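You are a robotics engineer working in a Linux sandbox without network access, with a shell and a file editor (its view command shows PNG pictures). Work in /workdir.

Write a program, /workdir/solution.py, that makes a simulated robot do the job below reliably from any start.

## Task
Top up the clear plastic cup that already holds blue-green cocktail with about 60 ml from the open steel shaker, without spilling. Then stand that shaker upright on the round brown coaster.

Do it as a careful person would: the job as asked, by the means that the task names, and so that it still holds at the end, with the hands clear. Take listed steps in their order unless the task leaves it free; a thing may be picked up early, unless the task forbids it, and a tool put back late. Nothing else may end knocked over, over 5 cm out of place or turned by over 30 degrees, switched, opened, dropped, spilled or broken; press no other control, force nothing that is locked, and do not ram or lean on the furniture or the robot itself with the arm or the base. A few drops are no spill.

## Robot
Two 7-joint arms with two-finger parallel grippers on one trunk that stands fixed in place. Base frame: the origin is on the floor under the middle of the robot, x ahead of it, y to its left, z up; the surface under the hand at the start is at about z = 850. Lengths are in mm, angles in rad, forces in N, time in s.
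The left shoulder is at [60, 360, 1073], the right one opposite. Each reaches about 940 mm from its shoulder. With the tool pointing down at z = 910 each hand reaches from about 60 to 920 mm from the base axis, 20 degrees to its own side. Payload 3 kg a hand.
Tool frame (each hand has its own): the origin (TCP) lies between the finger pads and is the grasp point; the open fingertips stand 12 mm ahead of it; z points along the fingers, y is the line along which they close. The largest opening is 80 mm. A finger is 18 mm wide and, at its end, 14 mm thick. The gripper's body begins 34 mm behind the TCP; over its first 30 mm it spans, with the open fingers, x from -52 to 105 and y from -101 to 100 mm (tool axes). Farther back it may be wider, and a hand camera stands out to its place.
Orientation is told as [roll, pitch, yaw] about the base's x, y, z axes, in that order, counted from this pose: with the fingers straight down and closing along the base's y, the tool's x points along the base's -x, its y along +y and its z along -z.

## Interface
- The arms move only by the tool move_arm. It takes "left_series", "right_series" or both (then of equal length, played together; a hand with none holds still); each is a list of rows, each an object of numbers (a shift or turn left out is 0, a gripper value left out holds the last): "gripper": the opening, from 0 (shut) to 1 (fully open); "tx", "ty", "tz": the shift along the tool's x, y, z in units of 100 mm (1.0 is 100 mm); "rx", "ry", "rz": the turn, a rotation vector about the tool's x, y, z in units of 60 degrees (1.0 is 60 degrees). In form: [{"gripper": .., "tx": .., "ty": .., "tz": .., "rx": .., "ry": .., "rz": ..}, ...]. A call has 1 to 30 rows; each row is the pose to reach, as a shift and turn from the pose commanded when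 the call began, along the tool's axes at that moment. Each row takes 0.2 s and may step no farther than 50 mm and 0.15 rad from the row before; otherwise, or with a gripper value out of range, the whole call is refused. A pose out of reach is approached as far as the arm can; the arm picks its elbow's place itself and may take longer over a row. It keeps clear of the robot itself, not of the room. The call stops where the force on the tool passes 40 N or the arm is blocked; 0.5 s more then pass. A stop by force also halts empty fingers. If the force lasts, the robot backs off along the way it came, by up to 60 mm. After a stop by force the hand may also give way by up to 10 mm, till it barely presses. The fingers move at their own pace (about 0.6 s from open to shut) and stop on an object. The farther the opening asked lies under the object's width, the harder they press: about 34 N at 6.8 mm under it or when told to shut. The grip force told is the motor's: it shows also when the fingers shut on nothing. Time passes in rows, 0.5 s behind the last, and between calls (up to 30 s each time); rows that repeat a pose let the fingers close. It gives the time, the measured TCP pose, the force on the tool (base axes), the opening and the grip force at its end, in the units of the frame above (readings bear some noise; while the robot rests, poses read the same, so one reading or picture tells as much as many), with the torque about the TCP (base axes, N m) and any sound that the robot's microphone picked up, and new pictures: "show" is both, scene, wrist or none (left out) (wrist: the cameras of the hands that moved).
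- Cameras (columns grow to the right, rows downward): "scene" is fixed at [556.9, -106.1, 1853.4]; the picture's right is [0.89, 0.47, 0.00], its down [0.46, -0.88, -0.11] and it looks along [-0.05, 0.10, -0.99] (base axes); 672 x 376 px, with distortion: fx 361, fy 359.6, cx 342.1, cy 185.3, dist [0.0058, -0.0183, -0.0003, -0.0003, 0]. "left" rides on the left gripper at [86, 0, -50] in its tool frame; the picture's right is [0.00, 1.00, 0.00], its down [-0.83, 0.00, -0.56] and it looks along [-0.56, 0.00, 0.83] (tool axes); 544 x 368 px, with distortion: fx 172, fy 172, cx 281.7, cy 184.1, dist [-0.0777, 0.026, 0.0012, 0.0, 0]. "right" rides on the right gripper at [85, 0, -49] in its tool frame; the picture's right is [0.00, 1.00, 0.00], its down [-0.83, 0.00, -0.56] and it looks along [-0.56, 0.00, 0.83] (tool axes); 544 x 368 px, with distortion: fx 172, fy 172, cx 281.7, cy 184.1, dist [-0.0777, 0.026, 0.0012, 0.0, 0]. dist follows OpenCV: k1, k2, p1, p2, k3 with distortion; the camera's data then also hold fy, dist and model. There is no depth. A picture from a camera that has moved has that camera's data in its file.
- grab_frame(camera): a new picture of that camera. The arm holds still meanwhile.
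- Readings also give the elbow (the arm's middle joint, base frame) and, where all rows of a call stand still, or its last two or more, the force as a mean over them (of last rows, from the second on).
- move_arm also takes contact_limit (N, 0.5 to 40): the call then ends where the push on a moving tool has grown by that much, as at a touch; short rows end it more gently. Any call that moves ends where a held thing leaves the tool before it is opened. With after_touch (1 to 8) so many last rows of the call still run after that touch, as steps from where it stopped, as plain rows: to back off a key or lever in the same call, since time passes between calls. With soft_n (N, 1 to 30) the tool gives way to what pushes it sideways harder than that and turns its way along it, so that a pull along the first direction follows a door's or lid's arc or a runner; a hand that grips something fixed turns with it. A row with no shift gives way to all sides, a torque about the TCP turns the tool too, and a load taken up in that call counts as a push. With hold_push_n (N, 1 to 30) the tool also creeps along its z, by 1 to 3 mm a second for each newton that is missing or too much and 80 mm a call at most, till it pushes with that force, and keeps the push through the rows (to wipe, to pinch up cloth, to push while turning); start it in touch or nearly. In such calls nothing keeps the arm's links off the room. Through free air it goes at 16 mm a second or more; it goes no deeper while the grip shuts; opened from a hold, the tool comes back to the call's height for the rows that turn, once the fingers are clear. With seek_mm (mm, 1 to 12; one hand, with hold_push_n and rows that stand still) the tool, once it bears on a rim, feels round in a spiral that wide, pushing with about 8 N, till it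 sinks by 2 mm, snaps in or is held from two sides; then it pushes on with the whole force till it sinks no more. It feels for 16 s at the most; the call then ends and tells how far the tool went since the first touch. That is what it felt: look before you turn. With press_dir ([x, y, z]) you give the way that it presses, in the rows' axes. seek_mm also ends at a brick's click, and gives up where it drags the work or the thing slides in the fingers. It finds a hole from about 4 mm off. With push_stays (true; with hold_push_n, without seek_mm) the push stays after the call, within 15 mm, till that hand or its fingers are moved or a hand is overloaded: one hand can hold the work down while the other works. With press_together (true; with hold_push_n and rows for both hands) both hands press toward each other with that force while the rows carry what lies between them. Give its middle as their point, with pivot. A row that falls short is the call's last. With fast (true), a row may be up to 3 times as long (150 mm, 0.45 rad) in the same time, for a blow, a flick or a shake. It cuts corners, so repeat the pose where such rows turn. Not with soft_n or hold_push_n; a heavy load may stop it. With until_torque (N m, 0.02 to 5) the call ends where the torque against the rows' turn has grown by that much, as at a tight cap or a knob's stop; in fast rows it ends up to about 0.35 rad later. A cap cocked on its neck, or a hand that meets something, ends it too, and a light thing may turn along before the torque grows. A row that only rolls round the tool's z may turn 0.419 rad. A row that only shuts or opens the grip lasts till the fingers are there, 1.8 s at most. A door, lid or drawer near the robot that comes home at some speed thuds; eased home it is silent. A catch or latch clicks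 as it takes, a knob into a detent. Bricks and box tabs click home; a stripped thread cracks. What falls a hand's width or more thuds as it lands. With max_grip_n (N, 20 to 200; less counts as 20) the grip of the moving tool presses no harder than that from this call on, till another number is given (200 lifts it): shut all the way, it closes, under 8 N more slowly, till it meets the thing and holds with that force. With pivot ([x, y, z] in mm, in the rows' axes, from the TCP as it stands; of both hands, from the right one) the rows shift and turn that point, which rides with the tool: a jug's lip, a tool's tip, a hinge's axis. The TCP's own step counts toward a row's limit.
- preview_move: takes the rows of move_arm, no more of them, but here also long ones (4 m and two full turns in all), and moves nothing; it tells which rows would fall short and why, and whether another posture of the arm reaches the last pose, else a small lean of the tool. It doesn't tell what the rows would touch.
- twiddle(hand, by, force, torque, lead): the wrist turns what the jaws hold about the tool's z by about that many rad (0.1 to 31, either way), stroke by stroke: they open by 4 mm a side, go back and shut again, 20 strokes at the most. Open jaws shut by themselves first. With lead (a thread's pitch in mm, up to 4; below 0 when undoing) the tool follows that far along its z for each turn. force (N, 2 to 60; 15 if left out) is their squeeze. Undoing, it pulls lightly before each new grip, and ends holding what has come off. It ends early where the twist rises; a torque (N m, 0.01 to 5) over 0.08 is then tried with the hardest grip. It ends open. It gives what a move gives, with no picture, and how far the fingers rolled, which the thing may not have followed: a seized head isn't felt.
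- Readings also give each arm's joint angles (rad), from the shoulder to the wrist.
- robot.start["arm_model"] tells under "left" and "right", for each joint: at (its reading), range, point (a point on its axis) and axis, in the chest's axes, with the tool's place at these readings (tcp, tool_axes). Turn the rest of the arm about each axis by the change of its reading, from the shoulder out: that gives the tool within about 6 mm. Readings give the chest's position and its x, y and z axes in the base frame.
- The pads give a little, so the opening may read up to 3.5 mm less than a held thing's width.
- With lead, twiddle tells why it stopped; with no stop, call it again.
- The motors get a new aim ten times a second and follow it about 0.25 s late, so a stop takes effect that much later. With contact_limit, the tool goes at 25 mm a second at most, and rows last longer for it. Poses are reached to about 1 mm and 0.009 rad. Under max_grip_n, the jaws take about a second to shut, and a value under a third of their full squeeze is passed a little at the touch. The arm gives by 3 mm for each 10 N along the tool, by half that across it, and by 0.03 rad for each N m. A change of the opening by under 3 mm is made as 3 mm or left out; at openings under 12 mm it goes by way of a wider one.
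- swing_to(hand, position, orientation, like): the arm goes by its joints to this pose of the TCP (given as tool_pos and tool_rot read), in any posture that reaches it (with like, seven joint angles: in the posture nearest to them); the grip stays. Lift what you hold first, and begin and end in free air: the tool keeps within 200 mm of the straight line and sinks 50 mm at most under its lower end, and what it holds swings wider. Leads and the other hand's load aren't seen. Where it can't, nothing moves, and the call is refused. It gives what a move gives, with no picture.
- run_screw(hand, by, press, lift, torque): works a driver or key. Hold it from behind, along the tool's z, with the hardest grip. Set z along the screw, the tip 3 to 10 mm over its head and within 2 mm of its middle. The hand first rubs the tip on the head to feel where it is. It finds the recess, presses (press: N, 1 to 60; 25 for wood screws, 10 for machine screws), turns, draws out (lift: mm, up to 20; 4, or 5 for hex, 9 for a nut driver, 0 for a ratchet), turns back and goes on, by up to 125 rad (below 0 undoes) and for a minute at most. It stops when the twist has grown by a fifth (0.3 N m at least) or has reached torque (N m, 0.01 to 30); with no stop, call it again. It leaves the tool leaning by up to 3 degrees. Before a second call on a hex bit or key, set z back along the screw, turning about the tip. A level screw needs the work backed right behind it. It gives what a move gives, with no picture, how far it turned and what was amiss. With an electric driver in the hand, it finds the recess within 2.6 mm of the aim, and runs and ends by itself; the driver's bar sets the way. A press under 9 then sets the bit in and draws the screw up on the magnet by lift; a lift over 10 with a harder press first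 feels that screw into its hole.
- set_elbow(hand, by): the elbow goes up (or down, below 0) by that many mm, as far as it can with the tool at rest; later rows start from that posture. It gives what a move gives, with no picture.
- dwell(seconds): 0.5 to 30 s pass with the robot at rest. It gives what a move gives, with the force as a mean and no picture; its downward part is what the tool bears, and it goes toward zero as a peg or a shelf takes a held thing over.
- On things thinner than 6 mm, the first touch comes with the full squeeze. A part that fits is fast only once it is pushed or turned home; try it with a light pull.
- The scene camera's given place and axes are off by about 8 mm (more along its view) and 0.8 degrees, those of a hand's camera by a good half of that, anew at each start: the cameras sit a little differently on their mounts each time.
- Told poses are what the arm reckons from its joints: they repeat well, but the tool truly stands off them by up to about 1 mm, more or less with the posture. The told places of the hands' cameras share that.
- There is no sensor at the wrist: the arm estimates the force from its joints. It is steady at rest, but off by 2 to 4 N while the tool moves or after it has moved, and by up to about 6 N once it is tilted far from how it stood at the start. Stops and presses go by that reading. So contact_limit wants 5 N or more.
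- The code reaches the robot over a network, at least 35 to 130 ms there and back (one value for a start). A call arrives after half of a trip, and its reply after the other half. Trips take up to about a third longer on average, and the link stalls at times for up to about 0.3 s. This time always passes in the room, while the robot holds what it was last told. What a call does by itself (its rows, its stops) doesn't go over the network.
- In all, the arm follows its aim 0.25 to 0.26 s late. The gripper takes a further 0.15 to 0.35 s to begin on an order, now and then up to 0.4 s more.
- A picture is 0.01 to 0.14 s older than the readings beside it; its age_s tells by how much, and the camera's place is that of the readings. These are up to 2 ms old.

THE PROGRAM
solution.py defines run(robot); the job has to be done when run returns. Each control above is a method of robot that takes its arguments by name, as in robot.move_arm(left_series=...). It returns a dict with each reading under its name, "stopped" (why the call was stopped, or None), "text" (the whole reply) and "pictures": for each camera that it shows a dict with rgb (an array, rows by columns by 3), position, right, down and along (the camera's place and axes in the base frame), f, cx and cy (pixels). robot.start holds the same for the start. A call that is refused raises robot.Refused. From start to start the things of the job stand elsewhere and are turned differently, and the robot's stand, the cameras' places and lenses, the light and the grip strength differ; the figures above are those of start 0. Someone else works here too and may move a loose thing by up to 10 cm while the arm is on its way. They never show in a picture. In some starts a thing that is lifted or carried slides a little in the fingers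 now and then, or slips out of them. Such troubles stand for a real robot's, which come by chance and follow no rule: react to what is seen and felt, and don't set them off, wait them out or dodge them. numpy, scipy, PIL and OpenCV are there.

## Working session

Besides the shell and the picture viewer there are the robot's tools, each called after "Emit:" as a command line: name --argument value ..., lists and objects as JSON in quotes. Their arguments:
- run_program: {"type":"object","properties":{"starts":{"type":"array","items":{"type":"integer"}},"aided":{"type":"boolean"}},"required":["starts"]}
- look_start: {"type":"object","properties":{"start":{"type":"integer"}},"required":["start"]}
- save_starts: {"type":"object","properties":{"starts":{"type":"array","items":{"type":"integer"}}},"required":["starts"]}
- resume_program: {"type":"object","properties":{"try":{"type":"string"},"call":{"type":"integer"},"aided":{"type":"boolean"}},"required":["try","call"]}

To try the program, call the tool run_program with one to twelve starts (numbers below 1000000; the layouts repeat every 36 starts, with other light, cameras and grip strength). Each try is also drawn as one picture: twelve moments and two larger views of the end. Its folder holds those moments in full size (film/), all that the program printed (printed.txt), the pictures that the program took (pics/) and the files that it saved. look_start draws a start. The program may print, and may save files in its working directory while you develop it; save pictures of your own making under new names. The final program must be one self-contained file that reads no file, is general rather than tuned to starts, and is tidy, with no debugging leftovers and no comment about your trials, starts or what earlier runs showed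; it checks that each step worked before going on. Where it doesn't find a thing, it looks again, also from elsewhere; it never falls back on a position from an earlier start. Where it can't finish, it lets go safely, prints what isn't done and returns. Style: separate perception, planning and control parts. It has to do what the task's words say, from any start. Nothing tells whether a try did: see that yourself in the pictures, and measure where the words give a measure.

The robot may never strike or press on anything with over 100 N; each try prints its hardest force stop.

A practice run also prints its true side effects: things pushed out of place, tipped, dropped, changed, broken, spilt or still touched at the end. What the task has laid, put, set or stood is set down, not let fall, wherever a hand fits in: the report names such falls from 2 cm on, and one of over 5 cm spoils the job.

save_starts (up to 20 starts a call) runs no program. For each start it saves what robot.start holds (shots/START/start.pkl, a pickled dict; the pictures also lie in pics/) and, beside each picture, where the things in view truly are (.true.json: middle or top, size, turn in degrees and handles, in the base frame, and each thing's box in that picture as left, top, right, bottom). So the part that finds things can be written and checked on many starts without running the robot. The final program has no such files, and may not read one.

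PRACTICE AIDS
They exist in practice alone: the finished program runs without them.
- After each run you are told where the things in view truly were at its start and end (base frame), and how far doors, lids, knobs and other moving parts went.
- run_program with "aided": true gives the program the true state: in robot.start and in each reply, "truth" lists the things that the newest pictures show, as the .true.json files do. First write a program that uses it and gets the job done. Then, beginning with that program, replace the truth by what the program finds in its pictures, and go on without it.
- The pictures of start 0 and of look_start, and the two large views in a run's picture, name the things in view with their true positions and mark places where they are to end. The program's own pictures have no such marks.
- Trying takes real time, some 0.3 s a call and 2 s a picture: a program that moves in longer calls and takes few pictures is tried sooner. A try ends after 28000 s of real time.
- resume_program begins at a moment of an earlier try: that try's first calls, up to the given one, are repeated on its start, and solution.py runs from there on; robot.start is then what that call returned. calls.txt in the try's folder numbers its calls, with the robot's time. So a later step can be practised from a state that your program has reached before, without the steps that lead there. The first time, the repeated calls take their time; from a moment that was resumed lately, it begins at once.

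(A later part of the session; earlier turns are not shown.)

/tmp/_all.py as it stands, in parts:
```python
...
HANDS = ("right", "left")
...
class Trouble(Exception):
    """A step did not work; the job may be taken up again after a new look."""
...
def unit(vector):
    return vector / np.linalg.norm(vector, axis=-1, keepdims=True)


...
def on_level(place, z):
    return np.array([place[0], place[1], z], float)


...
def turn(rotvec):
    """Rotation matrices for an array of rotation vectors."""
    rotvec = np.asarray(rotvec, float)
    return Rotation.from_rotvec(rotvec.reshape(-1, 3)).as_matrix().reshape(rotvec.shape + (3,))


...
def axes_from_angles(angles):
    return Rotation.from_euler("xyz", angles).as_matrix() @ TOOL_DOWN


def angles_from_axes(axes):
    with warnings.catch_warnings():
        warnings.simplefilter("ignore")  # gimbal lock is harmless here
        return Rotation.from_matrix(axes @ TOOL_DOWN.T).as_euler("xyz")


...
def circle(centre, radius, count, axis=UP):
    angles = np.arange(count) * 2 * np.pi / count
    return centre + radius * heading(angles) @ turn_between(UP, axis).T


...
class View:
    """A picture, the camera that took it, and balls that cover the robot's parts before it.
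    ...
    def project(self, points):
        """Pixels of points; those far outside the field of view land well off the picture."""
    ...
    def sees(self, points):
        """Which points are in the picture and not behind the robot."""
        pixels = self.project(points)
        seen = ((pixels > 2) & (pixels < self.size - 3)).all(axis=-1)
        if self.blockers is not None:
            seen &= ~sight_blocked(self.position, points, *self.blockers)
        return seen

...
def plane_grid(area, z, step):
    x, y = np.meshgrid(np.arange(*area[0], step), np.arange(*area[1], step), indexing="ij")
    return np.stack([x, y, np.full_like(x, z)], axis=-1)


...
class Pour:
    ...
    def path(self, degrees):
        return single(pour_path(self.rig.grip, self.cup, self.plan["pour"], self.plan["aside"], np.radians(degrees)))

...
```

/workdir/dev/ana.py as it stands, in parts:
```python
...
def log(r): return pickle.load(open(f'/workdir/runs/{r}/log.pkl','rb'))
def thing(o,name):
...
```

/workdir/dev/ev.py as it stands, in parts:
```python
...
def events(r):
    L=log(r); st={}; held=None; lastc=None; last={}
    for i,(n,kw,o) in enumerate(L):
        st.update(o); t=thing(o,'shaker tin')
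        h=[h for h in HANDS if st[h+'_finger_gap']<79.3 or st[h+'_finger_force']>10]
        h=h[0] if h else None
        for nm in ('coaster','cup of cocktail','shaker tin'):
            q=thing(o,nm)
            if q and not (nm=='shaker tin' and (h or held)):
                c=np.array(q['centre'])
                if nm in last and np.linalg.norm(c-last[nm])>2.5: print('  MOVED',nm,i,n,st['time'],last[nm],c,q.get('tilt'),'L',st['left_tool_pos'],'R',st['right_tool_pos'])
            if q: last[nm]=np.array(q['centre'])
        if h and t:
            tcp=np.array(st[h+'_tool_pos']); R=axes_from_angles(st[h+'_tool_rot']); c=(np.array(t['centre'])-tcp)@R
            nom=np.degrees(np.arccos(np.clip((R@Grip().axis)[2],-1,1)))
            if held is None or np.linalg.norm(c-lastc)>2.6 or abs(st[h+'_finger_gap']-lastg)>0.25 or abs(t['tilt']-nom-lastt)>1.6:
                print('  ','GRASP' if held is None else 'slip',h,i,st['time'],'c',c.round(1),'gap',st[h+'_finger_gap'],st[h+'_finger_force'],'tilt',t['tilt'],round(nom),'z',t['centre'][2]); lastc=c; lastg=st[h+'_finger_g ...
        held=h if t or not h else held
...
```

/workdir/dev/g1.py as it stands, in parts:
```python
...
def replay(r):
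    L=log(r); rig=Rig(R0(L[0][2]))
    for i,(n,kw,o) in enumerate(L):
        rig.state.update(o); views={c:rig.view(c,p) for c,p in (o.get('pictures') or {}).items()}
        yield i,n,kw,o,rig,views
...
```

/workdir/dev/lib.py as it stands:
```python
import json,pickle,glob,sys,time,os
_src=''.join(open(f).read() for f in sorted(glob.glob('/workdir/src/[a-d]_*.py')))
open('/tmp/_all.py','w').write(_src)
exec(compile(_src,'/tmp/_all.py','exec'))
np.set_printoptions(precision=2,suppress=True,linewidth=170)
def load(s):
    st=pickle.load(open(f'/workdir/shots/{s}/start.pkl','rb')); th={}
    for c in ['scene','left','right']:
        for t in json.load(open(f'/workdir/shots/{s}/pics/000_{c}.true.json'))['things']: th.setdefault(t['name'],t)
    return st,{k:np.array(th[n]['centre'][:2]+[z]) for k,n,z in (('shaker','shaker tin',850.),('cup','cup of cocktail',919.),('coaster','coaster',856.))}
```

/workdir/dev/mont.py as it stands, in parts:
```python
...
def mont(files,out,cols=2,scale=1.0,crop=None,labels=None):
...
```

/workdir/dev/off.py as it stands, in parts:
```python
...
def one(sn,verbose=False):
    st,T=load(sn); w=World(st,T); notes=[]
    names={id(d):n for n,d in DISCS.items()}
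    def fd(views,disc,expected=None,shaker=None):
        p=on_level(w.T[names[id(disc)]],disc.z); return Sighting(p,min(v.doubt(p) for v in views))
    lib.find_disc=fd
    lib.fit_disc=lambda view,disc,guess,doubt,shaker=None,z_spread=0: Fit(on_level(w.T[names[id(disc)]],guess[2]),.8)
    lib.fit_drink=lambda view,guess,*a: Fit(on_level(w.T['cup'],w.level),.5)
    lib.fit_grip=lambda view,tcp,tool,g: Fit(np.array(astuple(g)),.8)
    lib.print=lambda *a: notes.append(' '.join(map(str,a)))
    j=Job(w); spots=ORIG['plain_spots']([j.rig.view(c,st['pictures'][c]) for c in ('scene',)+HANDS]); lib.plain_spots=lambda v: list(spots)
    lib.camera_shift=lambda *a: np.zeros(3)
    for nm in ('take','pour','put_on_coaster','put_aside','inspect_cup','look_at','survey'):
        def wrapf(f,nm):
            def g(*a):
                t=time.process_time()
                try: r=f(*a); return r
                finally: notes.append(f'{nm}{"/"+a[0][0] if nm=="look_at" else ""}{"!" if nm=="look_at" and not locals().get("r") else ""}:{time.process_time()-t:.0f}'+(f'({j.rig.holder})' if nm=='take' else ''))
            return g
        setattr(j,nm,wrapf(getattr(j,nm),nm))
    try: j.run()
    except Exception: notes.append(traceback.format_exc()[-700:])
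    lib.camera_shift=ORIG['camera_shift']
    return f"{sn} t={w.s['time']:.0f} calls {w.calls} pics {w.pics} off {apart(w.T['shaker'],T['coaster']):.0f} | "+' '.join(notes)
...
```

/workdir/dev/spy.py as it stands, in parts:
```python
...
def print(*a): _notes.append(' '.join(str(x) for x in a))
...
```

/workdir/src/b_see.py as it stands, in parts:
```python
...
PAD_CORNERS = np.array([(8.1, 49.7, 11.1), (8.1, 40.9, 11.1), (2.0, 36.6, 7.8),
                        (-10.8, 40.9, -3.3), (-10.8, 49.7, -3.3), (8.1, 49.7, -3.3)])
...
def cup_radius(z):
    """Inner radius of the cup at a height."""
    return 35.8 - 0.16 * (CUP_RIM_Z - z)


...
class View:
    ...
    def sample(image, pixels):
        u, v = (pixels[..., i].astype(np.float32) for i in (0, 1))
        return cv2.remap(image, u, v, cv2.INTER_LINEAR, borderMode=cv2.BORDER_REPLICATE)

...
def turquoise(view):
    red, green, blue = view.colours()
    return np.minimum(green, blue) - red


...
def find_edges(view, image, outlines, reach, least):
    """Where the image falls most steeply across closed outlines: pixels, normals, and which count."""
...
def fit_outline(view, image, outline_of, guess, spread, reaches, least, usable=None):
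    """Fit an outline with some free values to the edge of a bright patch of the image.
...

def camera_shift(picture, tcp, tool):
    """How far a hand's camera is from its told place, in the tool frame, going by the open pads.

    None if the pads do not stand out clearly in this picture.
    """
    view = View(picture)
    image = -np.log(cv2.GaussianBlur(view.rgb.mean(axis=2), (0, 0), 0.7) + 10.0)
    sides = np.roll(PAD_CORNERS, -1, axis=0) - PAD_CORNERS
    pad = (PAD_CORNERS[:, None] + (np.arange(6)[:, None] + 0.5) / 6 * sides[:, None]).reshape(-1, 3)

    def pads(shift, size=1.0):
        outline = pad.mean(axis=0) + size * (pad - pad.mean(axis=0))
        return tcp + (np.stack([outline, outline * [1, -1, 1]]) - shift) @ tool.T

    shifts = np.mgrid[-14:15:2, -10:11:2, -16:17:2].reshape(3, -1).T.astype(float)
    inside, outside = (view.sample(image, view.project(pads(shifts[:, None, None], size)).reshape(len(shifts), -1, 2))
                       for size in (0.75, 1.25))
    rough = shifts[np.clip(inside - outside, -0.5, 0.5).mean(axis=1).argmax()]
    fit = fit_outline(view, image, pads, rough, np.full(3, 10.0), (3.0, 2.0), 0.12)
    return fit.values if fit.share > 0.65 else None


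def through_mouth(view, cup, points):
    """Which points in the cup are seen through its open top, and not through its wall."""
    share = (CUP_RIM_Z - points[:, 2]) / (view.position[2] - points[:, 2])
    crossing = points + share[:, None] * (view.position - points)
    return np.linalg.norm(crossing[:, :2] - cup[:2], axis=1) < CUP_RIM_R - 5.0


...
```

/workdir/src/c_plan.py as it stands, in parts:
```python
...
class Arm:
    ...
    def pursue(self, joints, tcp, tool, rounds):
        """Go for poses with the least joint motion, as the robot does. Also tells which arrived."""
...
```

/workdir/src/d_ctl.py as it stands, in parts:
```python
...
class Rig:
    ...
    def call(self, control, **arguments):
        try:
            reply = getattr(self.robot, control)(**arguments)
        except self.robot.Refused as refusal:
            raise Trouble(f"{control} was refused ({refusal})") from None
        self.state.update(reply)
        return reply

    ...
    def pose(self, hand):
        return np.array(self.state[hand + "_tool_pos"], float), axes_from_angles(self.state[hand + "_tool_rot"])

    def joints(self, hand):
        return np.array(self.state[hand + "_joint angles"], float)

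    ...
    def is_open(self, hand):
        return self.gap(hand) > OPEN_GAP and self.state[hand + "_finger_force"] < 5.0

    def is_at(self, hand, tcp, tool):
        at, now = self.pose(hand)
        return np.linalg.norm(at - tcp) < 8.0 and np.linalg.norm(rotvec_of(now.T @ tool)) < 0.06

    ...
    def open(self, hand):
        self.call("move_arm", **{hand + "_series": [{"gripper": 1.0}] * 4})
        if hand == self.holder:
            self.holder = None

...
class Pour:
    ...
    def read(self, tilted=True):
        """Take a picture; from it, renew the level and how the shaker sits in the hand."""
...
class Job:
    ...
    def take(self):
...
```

View /tmp/m.png

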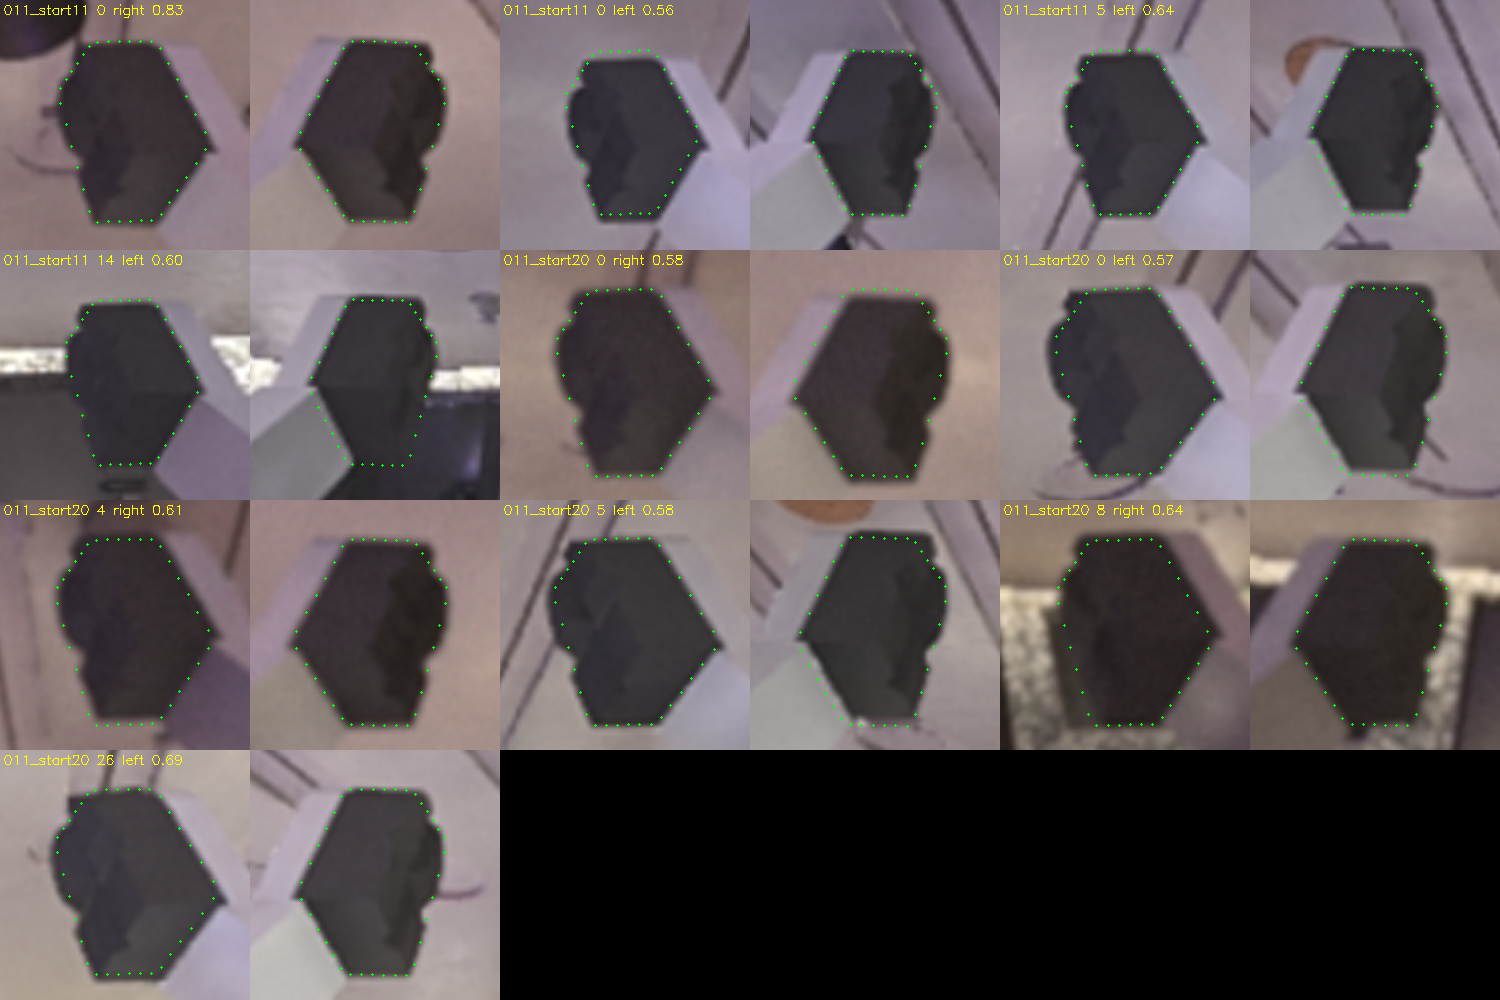

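View /workdir/runs/011_start18/film.png

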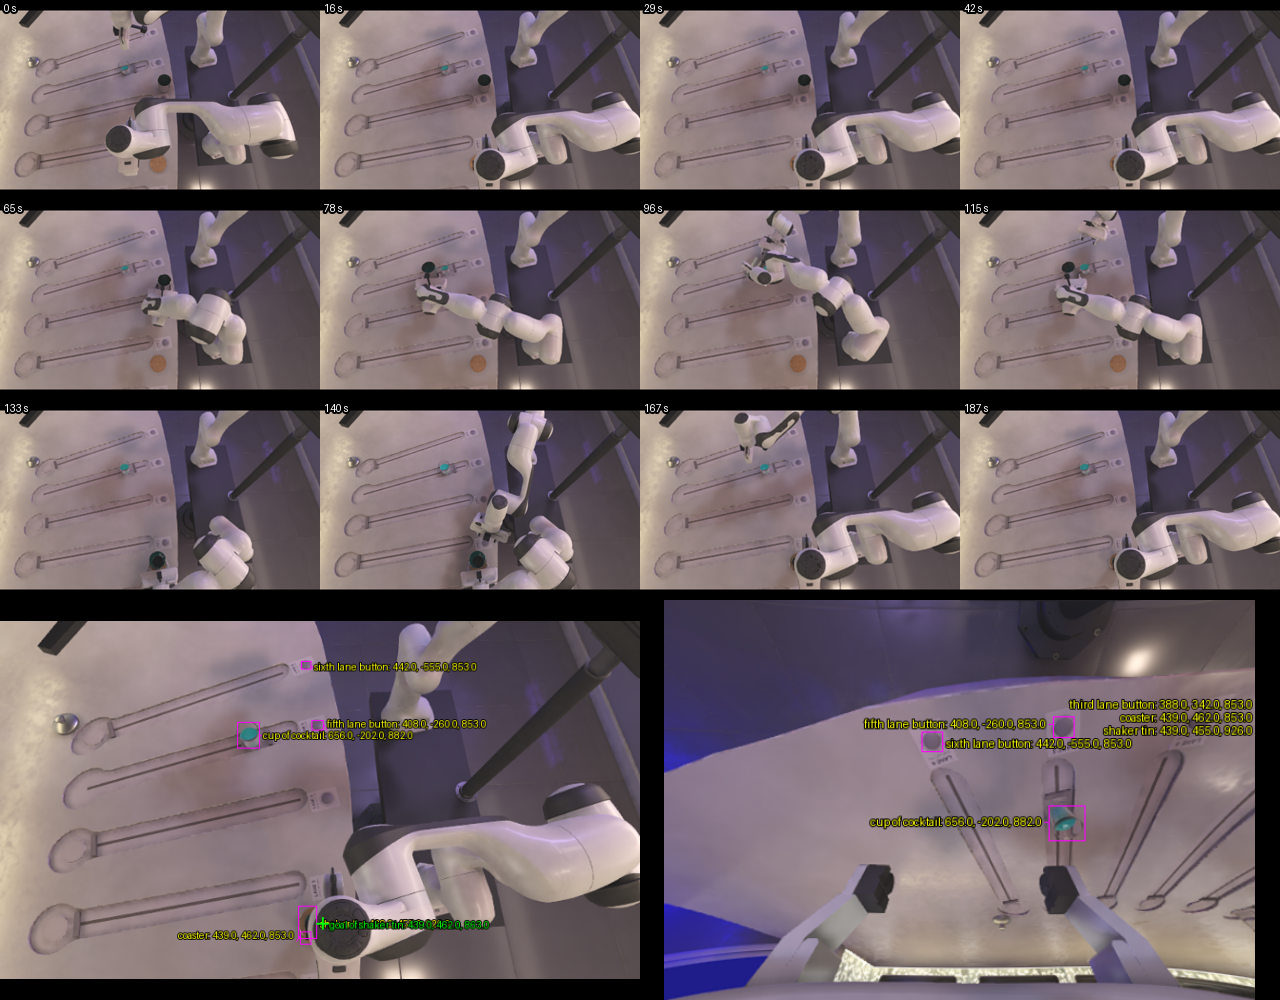

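```bash
cd /workdir && cat > /tmp/a.py <<'E'
import sys; sys.path.insert(0,'/workdir/dev')
from ana import *
best=[]
for s in range(72):
    st,T=load(s); v=View(st['pictures']['scene'])
    g=plane_grid(((-700,-200),(-700,700)),1000.,50.); best.append((v.sees(g).mean(),s))
best.sort(reverse=True); print(best[:8]); ims=[]
for _,s in best[:4]:
    st,T=load(s); v=View(st['pictures']['scene']); im=np.clip(st['pictures']['scene']['rgb'][...,::-1]*1.8,0,255).astype(np.uint8).copy()
    for x in (-200,-400):
        for z,c in ((0,(0,255,0)),(850,(0,255,255)),(1300,(0,0,255))):
            for u,w in v.project(np.array([(x,y,z) for y in range(-700,701,50)],float)): cv2.circle(im,(int(u),int(w)),1,c,-1)
    ims.append(im)
mont(ims,'/tmp/m.png',2,1.1,labels=[b[1] for b in best])
E
python3 /tmp/a.py
```

```text
[(np.float64(0.5785714285714286), 18), (np.float64(0.5464285714285714), 7), (np.float64(0.3107142857142857), 54), (np.float64(0.25), 27), (np.float64(0.17857142857142858), 69), (np.float64(0.175), 28), (np.float64(0.14285714285714285), 64), (np.float64(0.1392857142857143), 44)]
```

View /tmp/m.png

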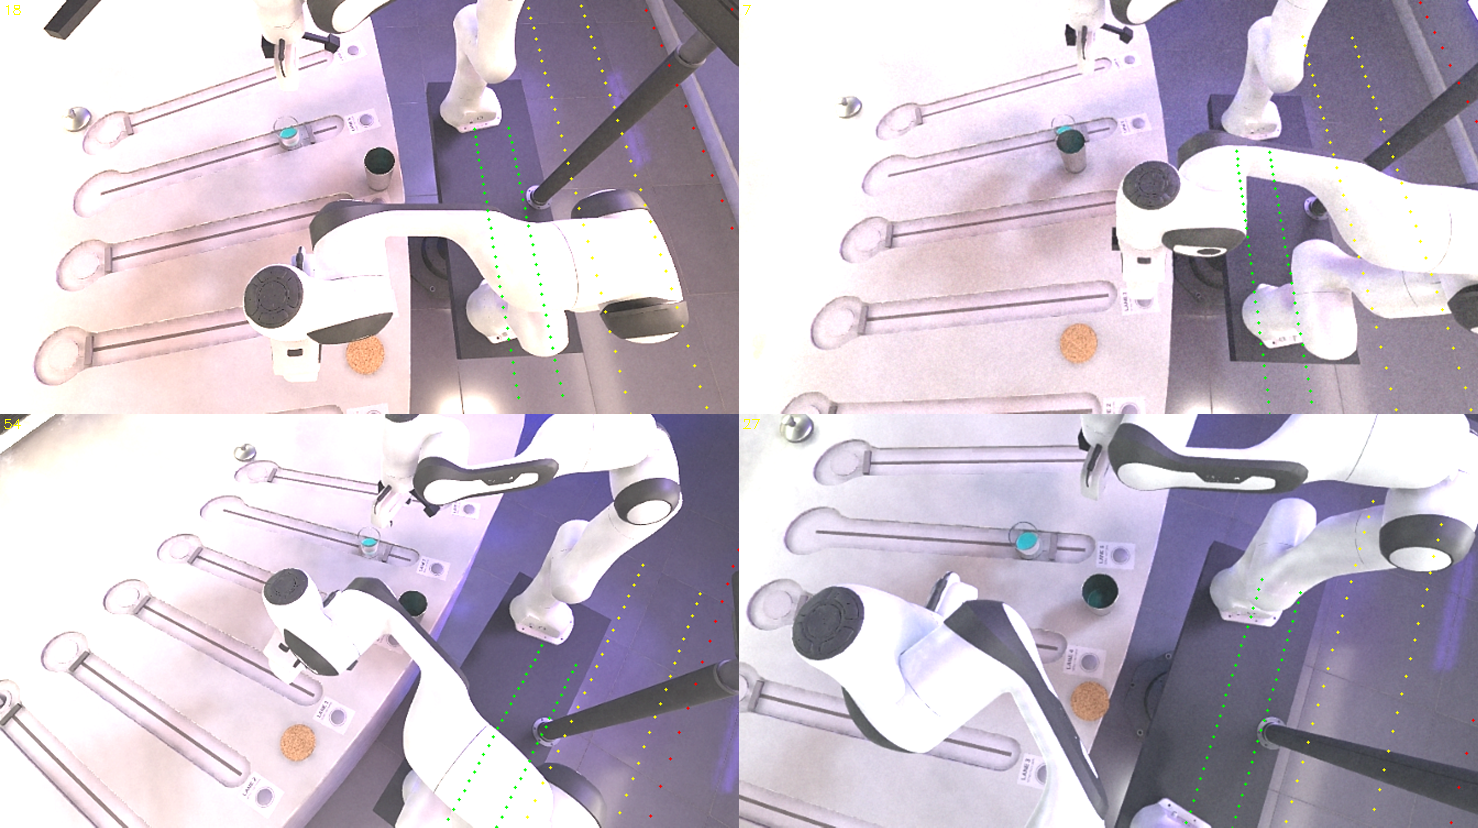

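```bash
cd /workdir && cat > dev/ed.py <<'E'
class Ed:
    def __init__(s,name): s.p='/workdir/src/'+name; s.s=open(s.p).read()
    def __enter__(s): return s
    def __call__(s,a,b):
        assert s.s.count(a)==1,(s.s.count(a),a); s.s=s.s.replace(a,b)
    def between(s,a,b,new):
        i=s.s.index(a); j=s.s.index(b,i) if b else len(s.s); s.s=s.s[:i]+new+s.s[j:]
    def __exit__(s,t,*a):
        if t is None: open(s.p,'w').write(s.s)
E
python3 - <<'E'
import sys; sys.path.insert(0,'/workdir/dev')
from ed import Ed
with Ed('b_see.py') as e:
    e('''    error is how far off a place seen in it from straight above may be, as a share of its distance.
''','''    The camera is taken to be shifted and rolled by so much from its told pose. error is how far
    off a place seen in it from straight above may be, as a share of its distance.
''')
    e('def __init__(self, picture, shift=0.0, blockers=None, error=0.03):','def __init__(self, picture, shift=0.0, roll=0.0, blockers=None, error=0.03):')
    e('''        self.axes = np.array([picture["right"], picture["down"], picture["along"]], float)
''','''        self.axes = turn([0.0, 0.0, -roll]) @ np.array([picture["right"], picture["down"], picture["along"]])
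''')
    e.between('def camera_shift(','def through_mouth','''def mount_error(picture, tcp, tool):
    """How a hand's camera is off its told pose, going by the open pads: a shift in the tool frame and a roll.

    None if the pads do not stand out clearly in this picture.
    """
    view = View(picture)
    image = -np.log(cv2.GaussianBlur(view.rgb.mean(axis=2), (0, 0), 0.7) + 10.0)
    sides = np.roll(PAD_CORNERS, -1, axis=0) - PAD_CORNERS
    pad = (PAD_CORNERS[:, None] + (np.arange(6)[:, None] + 0.5) / 6 * sides[:, None]).reshape(-1, 3)

    def pads(shift, roll=0.0, size=1.0):
        outline = pad.mean(axis=0) + size * (pad - pad.mean(axis=0))
        points = tcp + (np.stack([outline, outline * [1, -1, 1]]) - shift) @ tool.T
        return view.position + (points - view.position) @ turn(roll * view.axes[2])

    shifts = np.mgrid[-16:17:2, -14:15:2, -16:17:2].reshape(3, -1).T.astype(float)
    inside, outside = (view.sample(image, view.project(pads(shifts[:, None, None], size=size))
                                   .reshape(len(shifts), -1, 2)) for size in (0.75, 1.25))
    rough = shifts[np.clip(inside - outside, -0.5, 0.5).mean(axis=1).argmax()]
    fit = fit_outline(view, image, lambda values: pads(values[:3], values[3]), np.r_[rough, 0.0],
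                      np.array([10.0, 10.0, 10.0, 0.01]), (3.0, 2.0), 0.12)
    return fit.values if fit.share > 0.55 else None


''')
with Ed('d_ctl.py') as e:
    e('''        self.shifts = {hand: [] for hand in HANDS}
''','''        self.mount_errors = {hand: [] for hand in HANDS}
''')
    e.between('            if self.scene_shift is None:','        self.mounts[camera]','''            if self.scene_shift is None:
                return View(picture, blockers=blockers, error=0.03)
            return View(picture, self.scene_shift, blockers=blockers, error=0.018)
        tcp, tool = self.pose(camera)
        errors = self.mount_errors[camera]
        if self.is_open(camera) and len(errors) < 5:
            error = mount_error(picture, tcp, tool)
            errors += [] if error is None else [error]
        *shift, roll = np.median(errors or [np.zeros(4)], axis=0)
        view = View(picture, tool @ shift, roll, blockers, 0.02)
''')
    e('all(rig.shifts.values())','all(rig.mount_errors.values())')
    e('''        stopped = self.call("swing_to", hand=hand, position=tcp.tolist(), like=joints.tolist(),
                            orientation=angles_from_axes(tool).tolist())["stopped"]
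        if stopped or not self.is_at(hand, tcp, tool):
            raise Trouble(f"the {hand} arm did not finish its swing")
''','''        try:
            stopped = self.call("swing_to", hand=hand, position=tcp.tolist(), like=joints.tolist(),
                                orientation=angles_from_axes(tool).tolist())["stopped"]
            if stopped or not self.is_at(hand, tcp, tool):
                raise Trouble(f"the {hand} arm did not finish its swing")
        except Trouble:
            self.arms[hand].shun(joints)
            raise
''')
with Ed('c_plan.py') as e:
    e('''        self.rest = self.pursue(''','''        self.shunned = np.empty((0, 7))
        self.rest = self.pursue(''')
    e('''    def slack(self, joints):
''','''    def shun(self, joints):
        """Keep later plans away from a posture that the robot would not take."""
        if joints is not self.rest:
            self.shunned = np.vstack([self.shunned, joints])

    def slack(self, joints):
''')
    e('''        return np.where((gap > 5) & (stray < 190) & (sink < 45), cost, np.inf)
''','''        shunned = (np.abs(ends[:, None] - self.arm.shunned).max(axis=-1) < 0.4).any(axis=-1)
        return np.where((gap > 5) & (stray < 190) & (sink < 45) & ~shunned, cost, np.inf)
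''')
E
sed -i "s/camera_shift/mount_error/g; s/lambda \*a: np.zeros(3)/lambda *a: np.zeros(4)/" dev/off.py
cat > /tmp/a.py <<'E'
import os; os.environ['OMP_NUM_THREADS']='1'
import sys; sys.path.insert(0,'/workdir/dev')
from ana import *
import lib
FO=lib.fit_outline; last={}
def fo(*a):
    last['f']=FO(*a); return last['f']
lib.fit_outline=fo
allsh=[]
for r in sorted(glob.glob('/workdir/runs/01[01]_*')):
    r=r.split('/')[-1]; L=log(r); st={}; res={'left':[],'right':[]}
    for i,(n,k,o) in enumerate(L[:40]):
        st.update(o)
        for c,p in (o.get('pictures') or {}).items():
            if c!='scene' and st[c+'_finger_force']<5 and len(res[c])<6:
                tcp,tool=np.array(st[c+'_tool_pos']),axes_from_angles(st[c+'_tool_rot'])
                mount_error(p,tcp,tool); f=last['f']; res[c].append(np.r_[f.values[:3],np.degrees(f.values[3]),f.share])
    for c in res:
        a=np.array(res[c]); print(r,c,np.median(a,0),'sd',a[:,:4].std(0),'shares',a[:,4])
E
python3 /tmp/a.py
```

```text
010_start11 left [-2.21 -5.22 -5.73 -0.72  0.85] sd [0.12 0.5  0.15 0.1 ] shares [0.83 0.86 0.79 0.86 0.88 0.85]
010_start11 right [-3.46 -1.18  4.52 -0.34  0.87] sd [0.18 0.06 0.09 0.02] shares [0.92 0.88 0.85 0.86 0.85 0.88]
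010_start15 left [ 3.81  1.31 -0.73  0.4   0.92] sd [0.17 0.29 0.1  0.12] shares [0.93 0.94 0.9  0.92]
010_start15 right [ 4.39 -1.52  0.46  0.14  0.88] sd [0.11 0.15 0.34 0.04] shares [0.92 0.86 0.92 0.88 0.88 0.89]
010_start17 left [-2.98  2.04  2.61  0.01  0.86] sd [0.3  0.34 0.24 0.05] shares [0.85 0.89 0.85 0.88]
010_start17 right [-1.16 -3.26 -3.49  0.23  0.89] sd [0.2  0.17 0.23 0.05] shares [0.86 0.85 0.88 0.92 0.9  0.9 ]
010_start21 left [-0.38  1.36 -3.08  0.08  0.92] sd [0.22 0.35 0.51 0.05] shares [0.92 0.9  0.93 0.92]
010_start21 right [-0.16 -0.47  0.49  0.32  0.91] sd [0.21 0.3  0.16 0.04] shares [0.82 0.92 0.9  0.9  0.92 0.92]
010_start31 left [-1.29  0.76  1.51  0.05  0.88] sd [0.67 0.4  0.27 0.26] shares [0.88 0.94 0.88 0.62 0.89 0.88]
010_start31 right [0.42 2.36 1.2  0.06 0.86] sd [0.18 0.3  0.18 0.03] shares [0.81 0.86 0.86 0.88 0.88]
010_start5 left [  0.89  -0.24 -10.39  -0.34   0.86] sd [0.18 0.29 0.15 0.05] shares [0.86 0.81 0.86 0.89]
010_start5 right [-2.13 -3.78  3.48  0.02  0.83] sd [0.17 0.16 0.16 0.11] shares [0.83 0.86 0.88 0.83 0.82 0.83]
011_start0 left [ 1.34 -1.39  2.31  0.06  0.9 ] sd [0.15 0.32 0.17 0.04] shares [0.9  0.89 0.9  0.9 ]
011_start0 right [ 7.63 -0.63 -9.25 -0.55  0.92] sd [0.11 0.18 0.18 0.04] shares [0.92 0.92 0.89 0.94 0.89 0.93]
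011_start11 left [-2.2  -4.95 -5.59 -0.65  0.82] sd [0.28 0.17 0.08 0.05] shares [0.83 0.86 0.74 0.81]
011_start11 right [-3.55 -1.03  4.66 -0.3   0.76] sd [1.02 0.1  0.16 0.8 ] shares [0.92 0.81 0.72 0.42]
011_start18 left [ 2.16  2.71 -7.    0.53  0.84] sd [0.17 0.11 0.27 0.07] shares [0.82 0.86 0.86 0.78]
011_start18 right [ 0.45  1.44  4.04 -0.35  0.88] sd [0.16 0.13 0.11 0.03] shares [0.88 0.88 0.92 0.85 0.89 0.88]
011_start20 left [-6.59 -7.92  5.54 -0.55  0.78] sd [0.18 0.37 0.16 0.26] shares [0.78 0.79 0.82 0.69]
011_start20 right [-10.43  -0.11   3.22   0.59   0.81] sd [0.17 0.43 0.39 0.32] shares [0.56 0.89 0.75 0.88]
```

```bash
cd /workdir && sed -i 's/fit.values if fit.share > 0.55 else None/fit.values if fit.share > 0.6 else None/' src/b_see.py && cat > dev/cal2.py <<'E'
import os; os.environ['OMP_NUM_THREADS']='1'
import sys; sys.path.insert(0,'/workdir/dev')
from g1 import *
import re
ims=[]
for r in sys.argv[1:]:
    txt=open(f'/workdir/runs/{r}/notes.txt').read()
    idx=[eval(x) for x in re.findall(r'LOOKS \w+ (\[.*\])',txt)]
    V={}
    for i,n,kw,o,rig,views in replay(r):
        if i in idx[0]+idx[1]: V[i]=views['right']
    cup=np.array(thing(log(r)[0][2],'cup of cocktail')['centre'])
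    ring=circle(np.zeros(3),1.,120); data=[]
    for k,ii in enumerate(idx):
        for i in ii:
            v=V[i]; g=on_level(cup,(872,895)[k])
            us=lambda p: through_mouth(v,p.mean(axis=0),p)
            f=fit_outline(v,turquoise(v),lambda m: m[:3]+m[3]*ring,np.r_[g,cup_radius(g[2])],np.array([5,5,.01,3.]),(6,3,2,2),.1,us)
            out=f.values[:3]+f.values[3]*ring
            e,nn,good=find_edges(v,np.ascontiguousarray(turquoise(v),np.float32),out,2.,.1); good&=us(out)
            data.append((k,v,e[good],nn[good],np.flatnonzero(good)))
            d=v.position-g; print(r,k,i,'dist',np.linalg.norm(d).round(),'dip',np.degrees(np.arcsin(unit(d)[2])).round(),f.values-np.r_[cup[:2],0,0],round(f.share,2))
            if i in (ii[0],ii[3]):
                im=cv2.resize(v.rgb[...,::-1].astype(np.uint8),None,fx=3,fy=3,interpolation=cv2.INTER_CUBIC)
                for u,w in e[good][::2]: cv2.circle(im,(int(u*3+1),int(w*3+1)),1,(0,0,255),-1)
                x,y=(v.project(on_level(cup,900))*3).astype(int); ims.append(im[max(0,y-190):y+190,x-185:x+185])
    def res(p,bias=True):
        out=[]
        for k,v,e,nn,gi in data:
            pts=np.r_[p[0],p[1],p[2+k]]+p[4+k]*ring[gi]
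            loc=((pts-v.position)@v.axes.T-p[9:12])@turn(p[6:9])
            px=v.project(v.position+loc@v.axes); out.append(((px-e)*nn).sum(1)+p[12])
        return np.r_[np.concatenate(out),p[6:9]/.008*.3,p[9:12]/1.5*.3,p[12]/BS*.3]
    for BS in (1e-4,1.):
        s=least_squares(res,np.r_[cup[:2],872,895,28,32,np.zeros(7)],loss='cauchy',f_scale=.4,x_scale=np.r_[np.ones(6),[.003]*3,1,1,1,.1]); p=s.x
        vol=np.pi*(p[3]-p[2])*(p[4]**2+p[4]*p[5]+p[5]**2)/3e3
        print(' => xy',p[:2]-cup[:2],'z',p[2:4],'r',p[4:6],'model r',cup_radius(p[2:4]),'rot',np.degrees(p[6:9]),'t',p[9:12],'bias',p[12].round(2),'rms',np.median(abs(s.fun)).round(2),'VOL',vol.round(1))
mont(ims,'/tmp/m.png',4,1)
E
python3 dev/cal2.py 011_start0 011_start18
```

```text
011_start0 0 15 dist 157.0 dip 80.0 [ -0.37  -0.39 872.    28.09] 1.0
011_start0 0 18 dist 217.0 dip 80.0 [ -0.14  -0.34 872.    28.42] 1.0
011_start0 0 21 dist 306.0 dip 80.0 [  0.13  -0.06 872.    28.65] 1.0
011_start0 0 25 dist 157.0 dip 63.0 [ -2.66  -1.37 872.    28.03] 0.59
011_start0 0 28 dist 216.0 dip 63.0 [ -2.69  -1.16 872.    28.42] 0.52
011_start0 0 31 dist 306.0 dip 62.0 [ -2.43  -0.38 872.    28.52] 0.48
011_start0 1 133 dist 136.0 dip 78.0 [ -0.26  -1.09 895.    31.41] 1.0
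011_start0 1 136 dist 195.0 dip 79.0 [ -0.14  -0.71 895.    31.75] 1.0
011_start0 1 139 dist 286.0 dip 79.0 [  0.14  -0.35 895.    31.93] 0.81
011_start0 1 143 dist 138.0 dip 58.0 [ -2.53  -1.19 895.    31.28] 0.62
011_start0 1 146 dist 198.0 dip 59.0 [ -2.53  -1.4  895.    31.7 ] 0.57
011_start0 1 149 dist 288.0 dip 61.0 [ -2.03  -0.44 895.    31.89] 0.52
 => xy [ 0.91 -2.9 ] z [842.64 867.25] r [29.22 32.44] model r [23.58 27.52] rot [ 0.15 -0.29  0.08] t [ -1.46 -14.    18.53] bias 0.0 rms 0.1 VOL 73.5
 => xy [ 0.77 -4.65] z [837.36 861.77] r [28.81 32.04] model r [22.74 26.64] rot [ 0.14 -0.27  0.04] t [ -3.16 -17.94  23.78] bias 0.2 rms 0.1 VOL 71.0
011_start18 0 15 dist 159.0 dip 79.0 [ -2.18  -0.12 872.    27.95] 1.0
011_start18 0 18 dist 218.0 dip 80.0 [ -2.67  -0.43 872.    28.26] 1.0
011_start18 0 21 dist 308.0 dip 80.0 [ -3.12  -0.64 872.    28.45] 1.0
011_start18 0 25 dist 158.0 dip 62.0 [ -5.22  -1.48 872.    27.72] 0.58
011_start18 0 28 dist 218.0 dip 62.0 [ -5.34  -1.63 872.    28.18] 0.53
011_start18 0 31 dist 309.0 dip 62.0 [ -5.94  -2.29 872.    28.46] 0.49
011_start18 1 127 dist 136.0 dip 78.0 [ -2.25  -0.1  895.    30.76] 1.0
011_start18 1 130 dist 196.0 dip 79.0 [ -2.55  -0.5  895.    31.23] 1.0
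011_start18 1 133 dist 286.0 dip 79.0 [ -3.    -0.79 895.    31.55] 0.88
011_start18 1 137 dist 138.0 dip 58.0 [ -5.18  -1.47 895.    30.58] 0.65
011_start18 1 140 dist 198.0 dip 59.0 [ -5.3   -1.53 895.    31.14] 0.59
011_start18 1 143 dist 288.0 dip 60.0 [ -5.99  -2.12 895.    31.43] 0.54
 => xy [-0.09 -2.01] z [864.88 888.67] r [29.21 32.31] model r [27.14 30.95] rot [-0.33  0.21  0.11] t [-2.56 -0.03  0.07] bias 0.0 rms 0.1 VOL 70.8
 => xy [ 0.06 -3.27] z [866.04 889.67] r [28.89 31.99] model r [27.33 31.11] rot [-0.33  0.23  0.07] t [-3.79  0.33  0.26] bias 0.15 rms 0.1 VOL 68.9
```

View /tmp/m.png

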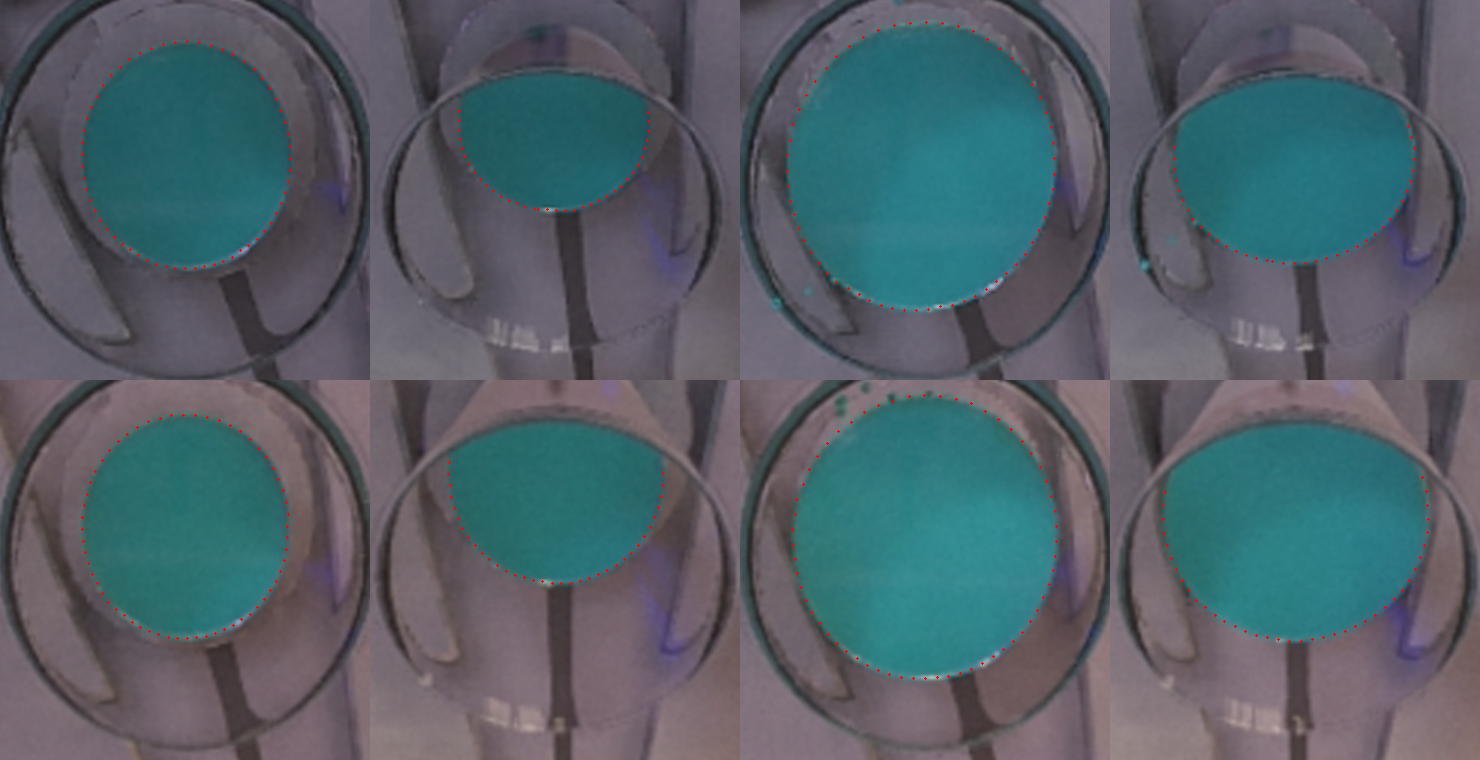

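```bash
cd /workdir && python3 - <<'E'
s=open('dev/cal2.py').read()
s=s.replace("return np.r_[np.concatenate(out),p[6:9]/.008*.3,p[9:12]/1.5*.3,p[12]/BS*.3]","o=np.concatenate(out); o=np.sign(o)*.4*np.sqrt(np.log1p((o/.4)**2)); return np.r_[o,p[6:9]/.008*W,p[9:12]/1.*W,p[12]/BS*W]")
s=s.replace("loss='cauchy',f_scale=.4,x_scale=np.r_[np.ones(6)","x_scale=np.r_[np.ones(6)").replace("for BS in (1e-4,1.):","for BS,W in ((1e-4,1.),(.3,1.),(.3,3.)):")
s=s.replace("; print(r,k,i,'dist'","; 0 and print(r,k,i,'dist'")
open('dev/cal2.py','w').write(s)
E
python3 dev/cal2.py 011_start0 011_start18
```

```text
 => xy [ 0.45 -1.69] z [865.08 889.53] r [29.31 32.6 ] model r [27.17 31.09] rot [ 0.14 -0.23 -0.06] t [-0.31  0.04  0.15] bias -0.0 rms 0.11 VOL 73.7
 => xy [ 0.48 -1.49] z [864.9 889.4] r [29.41 32.69] model r [27.14 31.06] rot [ 0.14 -0.23 -0.05] t [-0.12  0.03  0.14] bias -0.06 rms 0.11 VOL 74.3
 => xy [ 0.43 -1.32] z [864.94 889.41] r [29.38 32.67] model r [27.15 31.07] rot [ 0.12 -0.19 -0.06] t [-0.04 -0.02  0.  ] bias -0.03 rms 0.11 VOL 74.1
 => xy [-0.21 -0.18] z [863.52 887.39] r [29.3  32.41] model r [26.92 30.74] rot [-0.33  0.22  0.08] t [-0.71 -0.68  0.5 ] bias -0.0 rms 0.1 VOL 71.4
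 => xy [-0.23  0.05] z [863.21 887.18] r [29.52 32.62] model r [26.87 30.71] rot [-0.32  0.22  0.09] t [-0.5  -0.6   0.19] bias -0.12 rms 0.1 VOL 72.8
 => xy [-0.12  0.28] z [863.16 887.23] r [29.51 32.61] model r [26.87 30.72] rot [-0.28  0.19  0.08] t [-0.17 -0.22  0.06] bias -0.07 rms 0.1 VOL 73.0
```

```bash
cd /workdir && cat > dev/cal3.py <<'E'
import os; os.environ['OMP_NUM_THREADS']='1'
import sys; sys.path.insert(0,'/workdir/dev')
from g1 import *
import re
for r in sys.argv[1:]:
    txt=open(f'/workdir/runs/{r}/notes.txt').read()
    idx=[eval(x) for x in re.findall(r'LOOKS \w+ (\[.*\])',txt)]
    V={}
    for i,n,kw,o,rig,views in replay(r):
        if i in idx[0]+idx[1]: V[i]=views['right']
    cup=np.array(thing(log(r)[0][2],'cup of cocktail')['centre'])
    ring=circle(np.zeros(3),1.,180); p=np.r_[cup[:2],918,37.2,0,0,0]
    def proj(p,v,pts):
        loc=((pts-v.position)@v.axes.T)@turn(p[4:7]); return v.project(v.position+loc@v.axes)
    for reach in (5,3,2):
        data=[]
        for i,v in V.items():
            px=proj(p,v,p[:3]+p[3]*ring); t=np.roll(px,-1,0)-np.roll(px,1,0); nn=unit(t[:,::-1]*[1,-1])
            g=v.rgb.mean(2); d=cv2.GaussianBlur(g,(0,0),3)-cv2.GaussianBlur(g,(0,0),.9)
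            st=np.arange(-reach,reach+.01,.1); pr=v.sample(d,px[:,None]+st[:,None]*nn[:,None]); b=pr.argmax(1); ok=(pr.max(1)>5)&(b>0)&(b<len(st)-1)
            data.append((v,(px+st[b][:,None]*nn)[ok],nn[ok],ok))
        def res(p):
            o=np.concatenate([((proj(p,v,p[:3]+p[3]*ring[ok])-e)*nn).sum(1) for v,e,nn,ok in data]); return np.r_[np.sign(o)*.5*np.sqrt(np.log1p((o/.5)**2)),p[4:]/.008]
        s=least_squares(res,p,x_scale=[1,1,1,1,.003,.003,.003]); p=s.x
    print(r,'rim',p[:2]-cup[:2],p[2:4],np.degrees(p[4:]),np.median(abs(s.fun)))
E
python3 dev/cal3.py 011_start0 011_start18
```

```text
011_start0 rim [ 1.69 -1.25] [916.46  37.15] [-0.18 -0.31  0.23] 0.34065506053610706
011_start18 rim [1.2  0.58] [915.07  37.31] [-0.57  0.1   0.29] 0.3468442648109209
```

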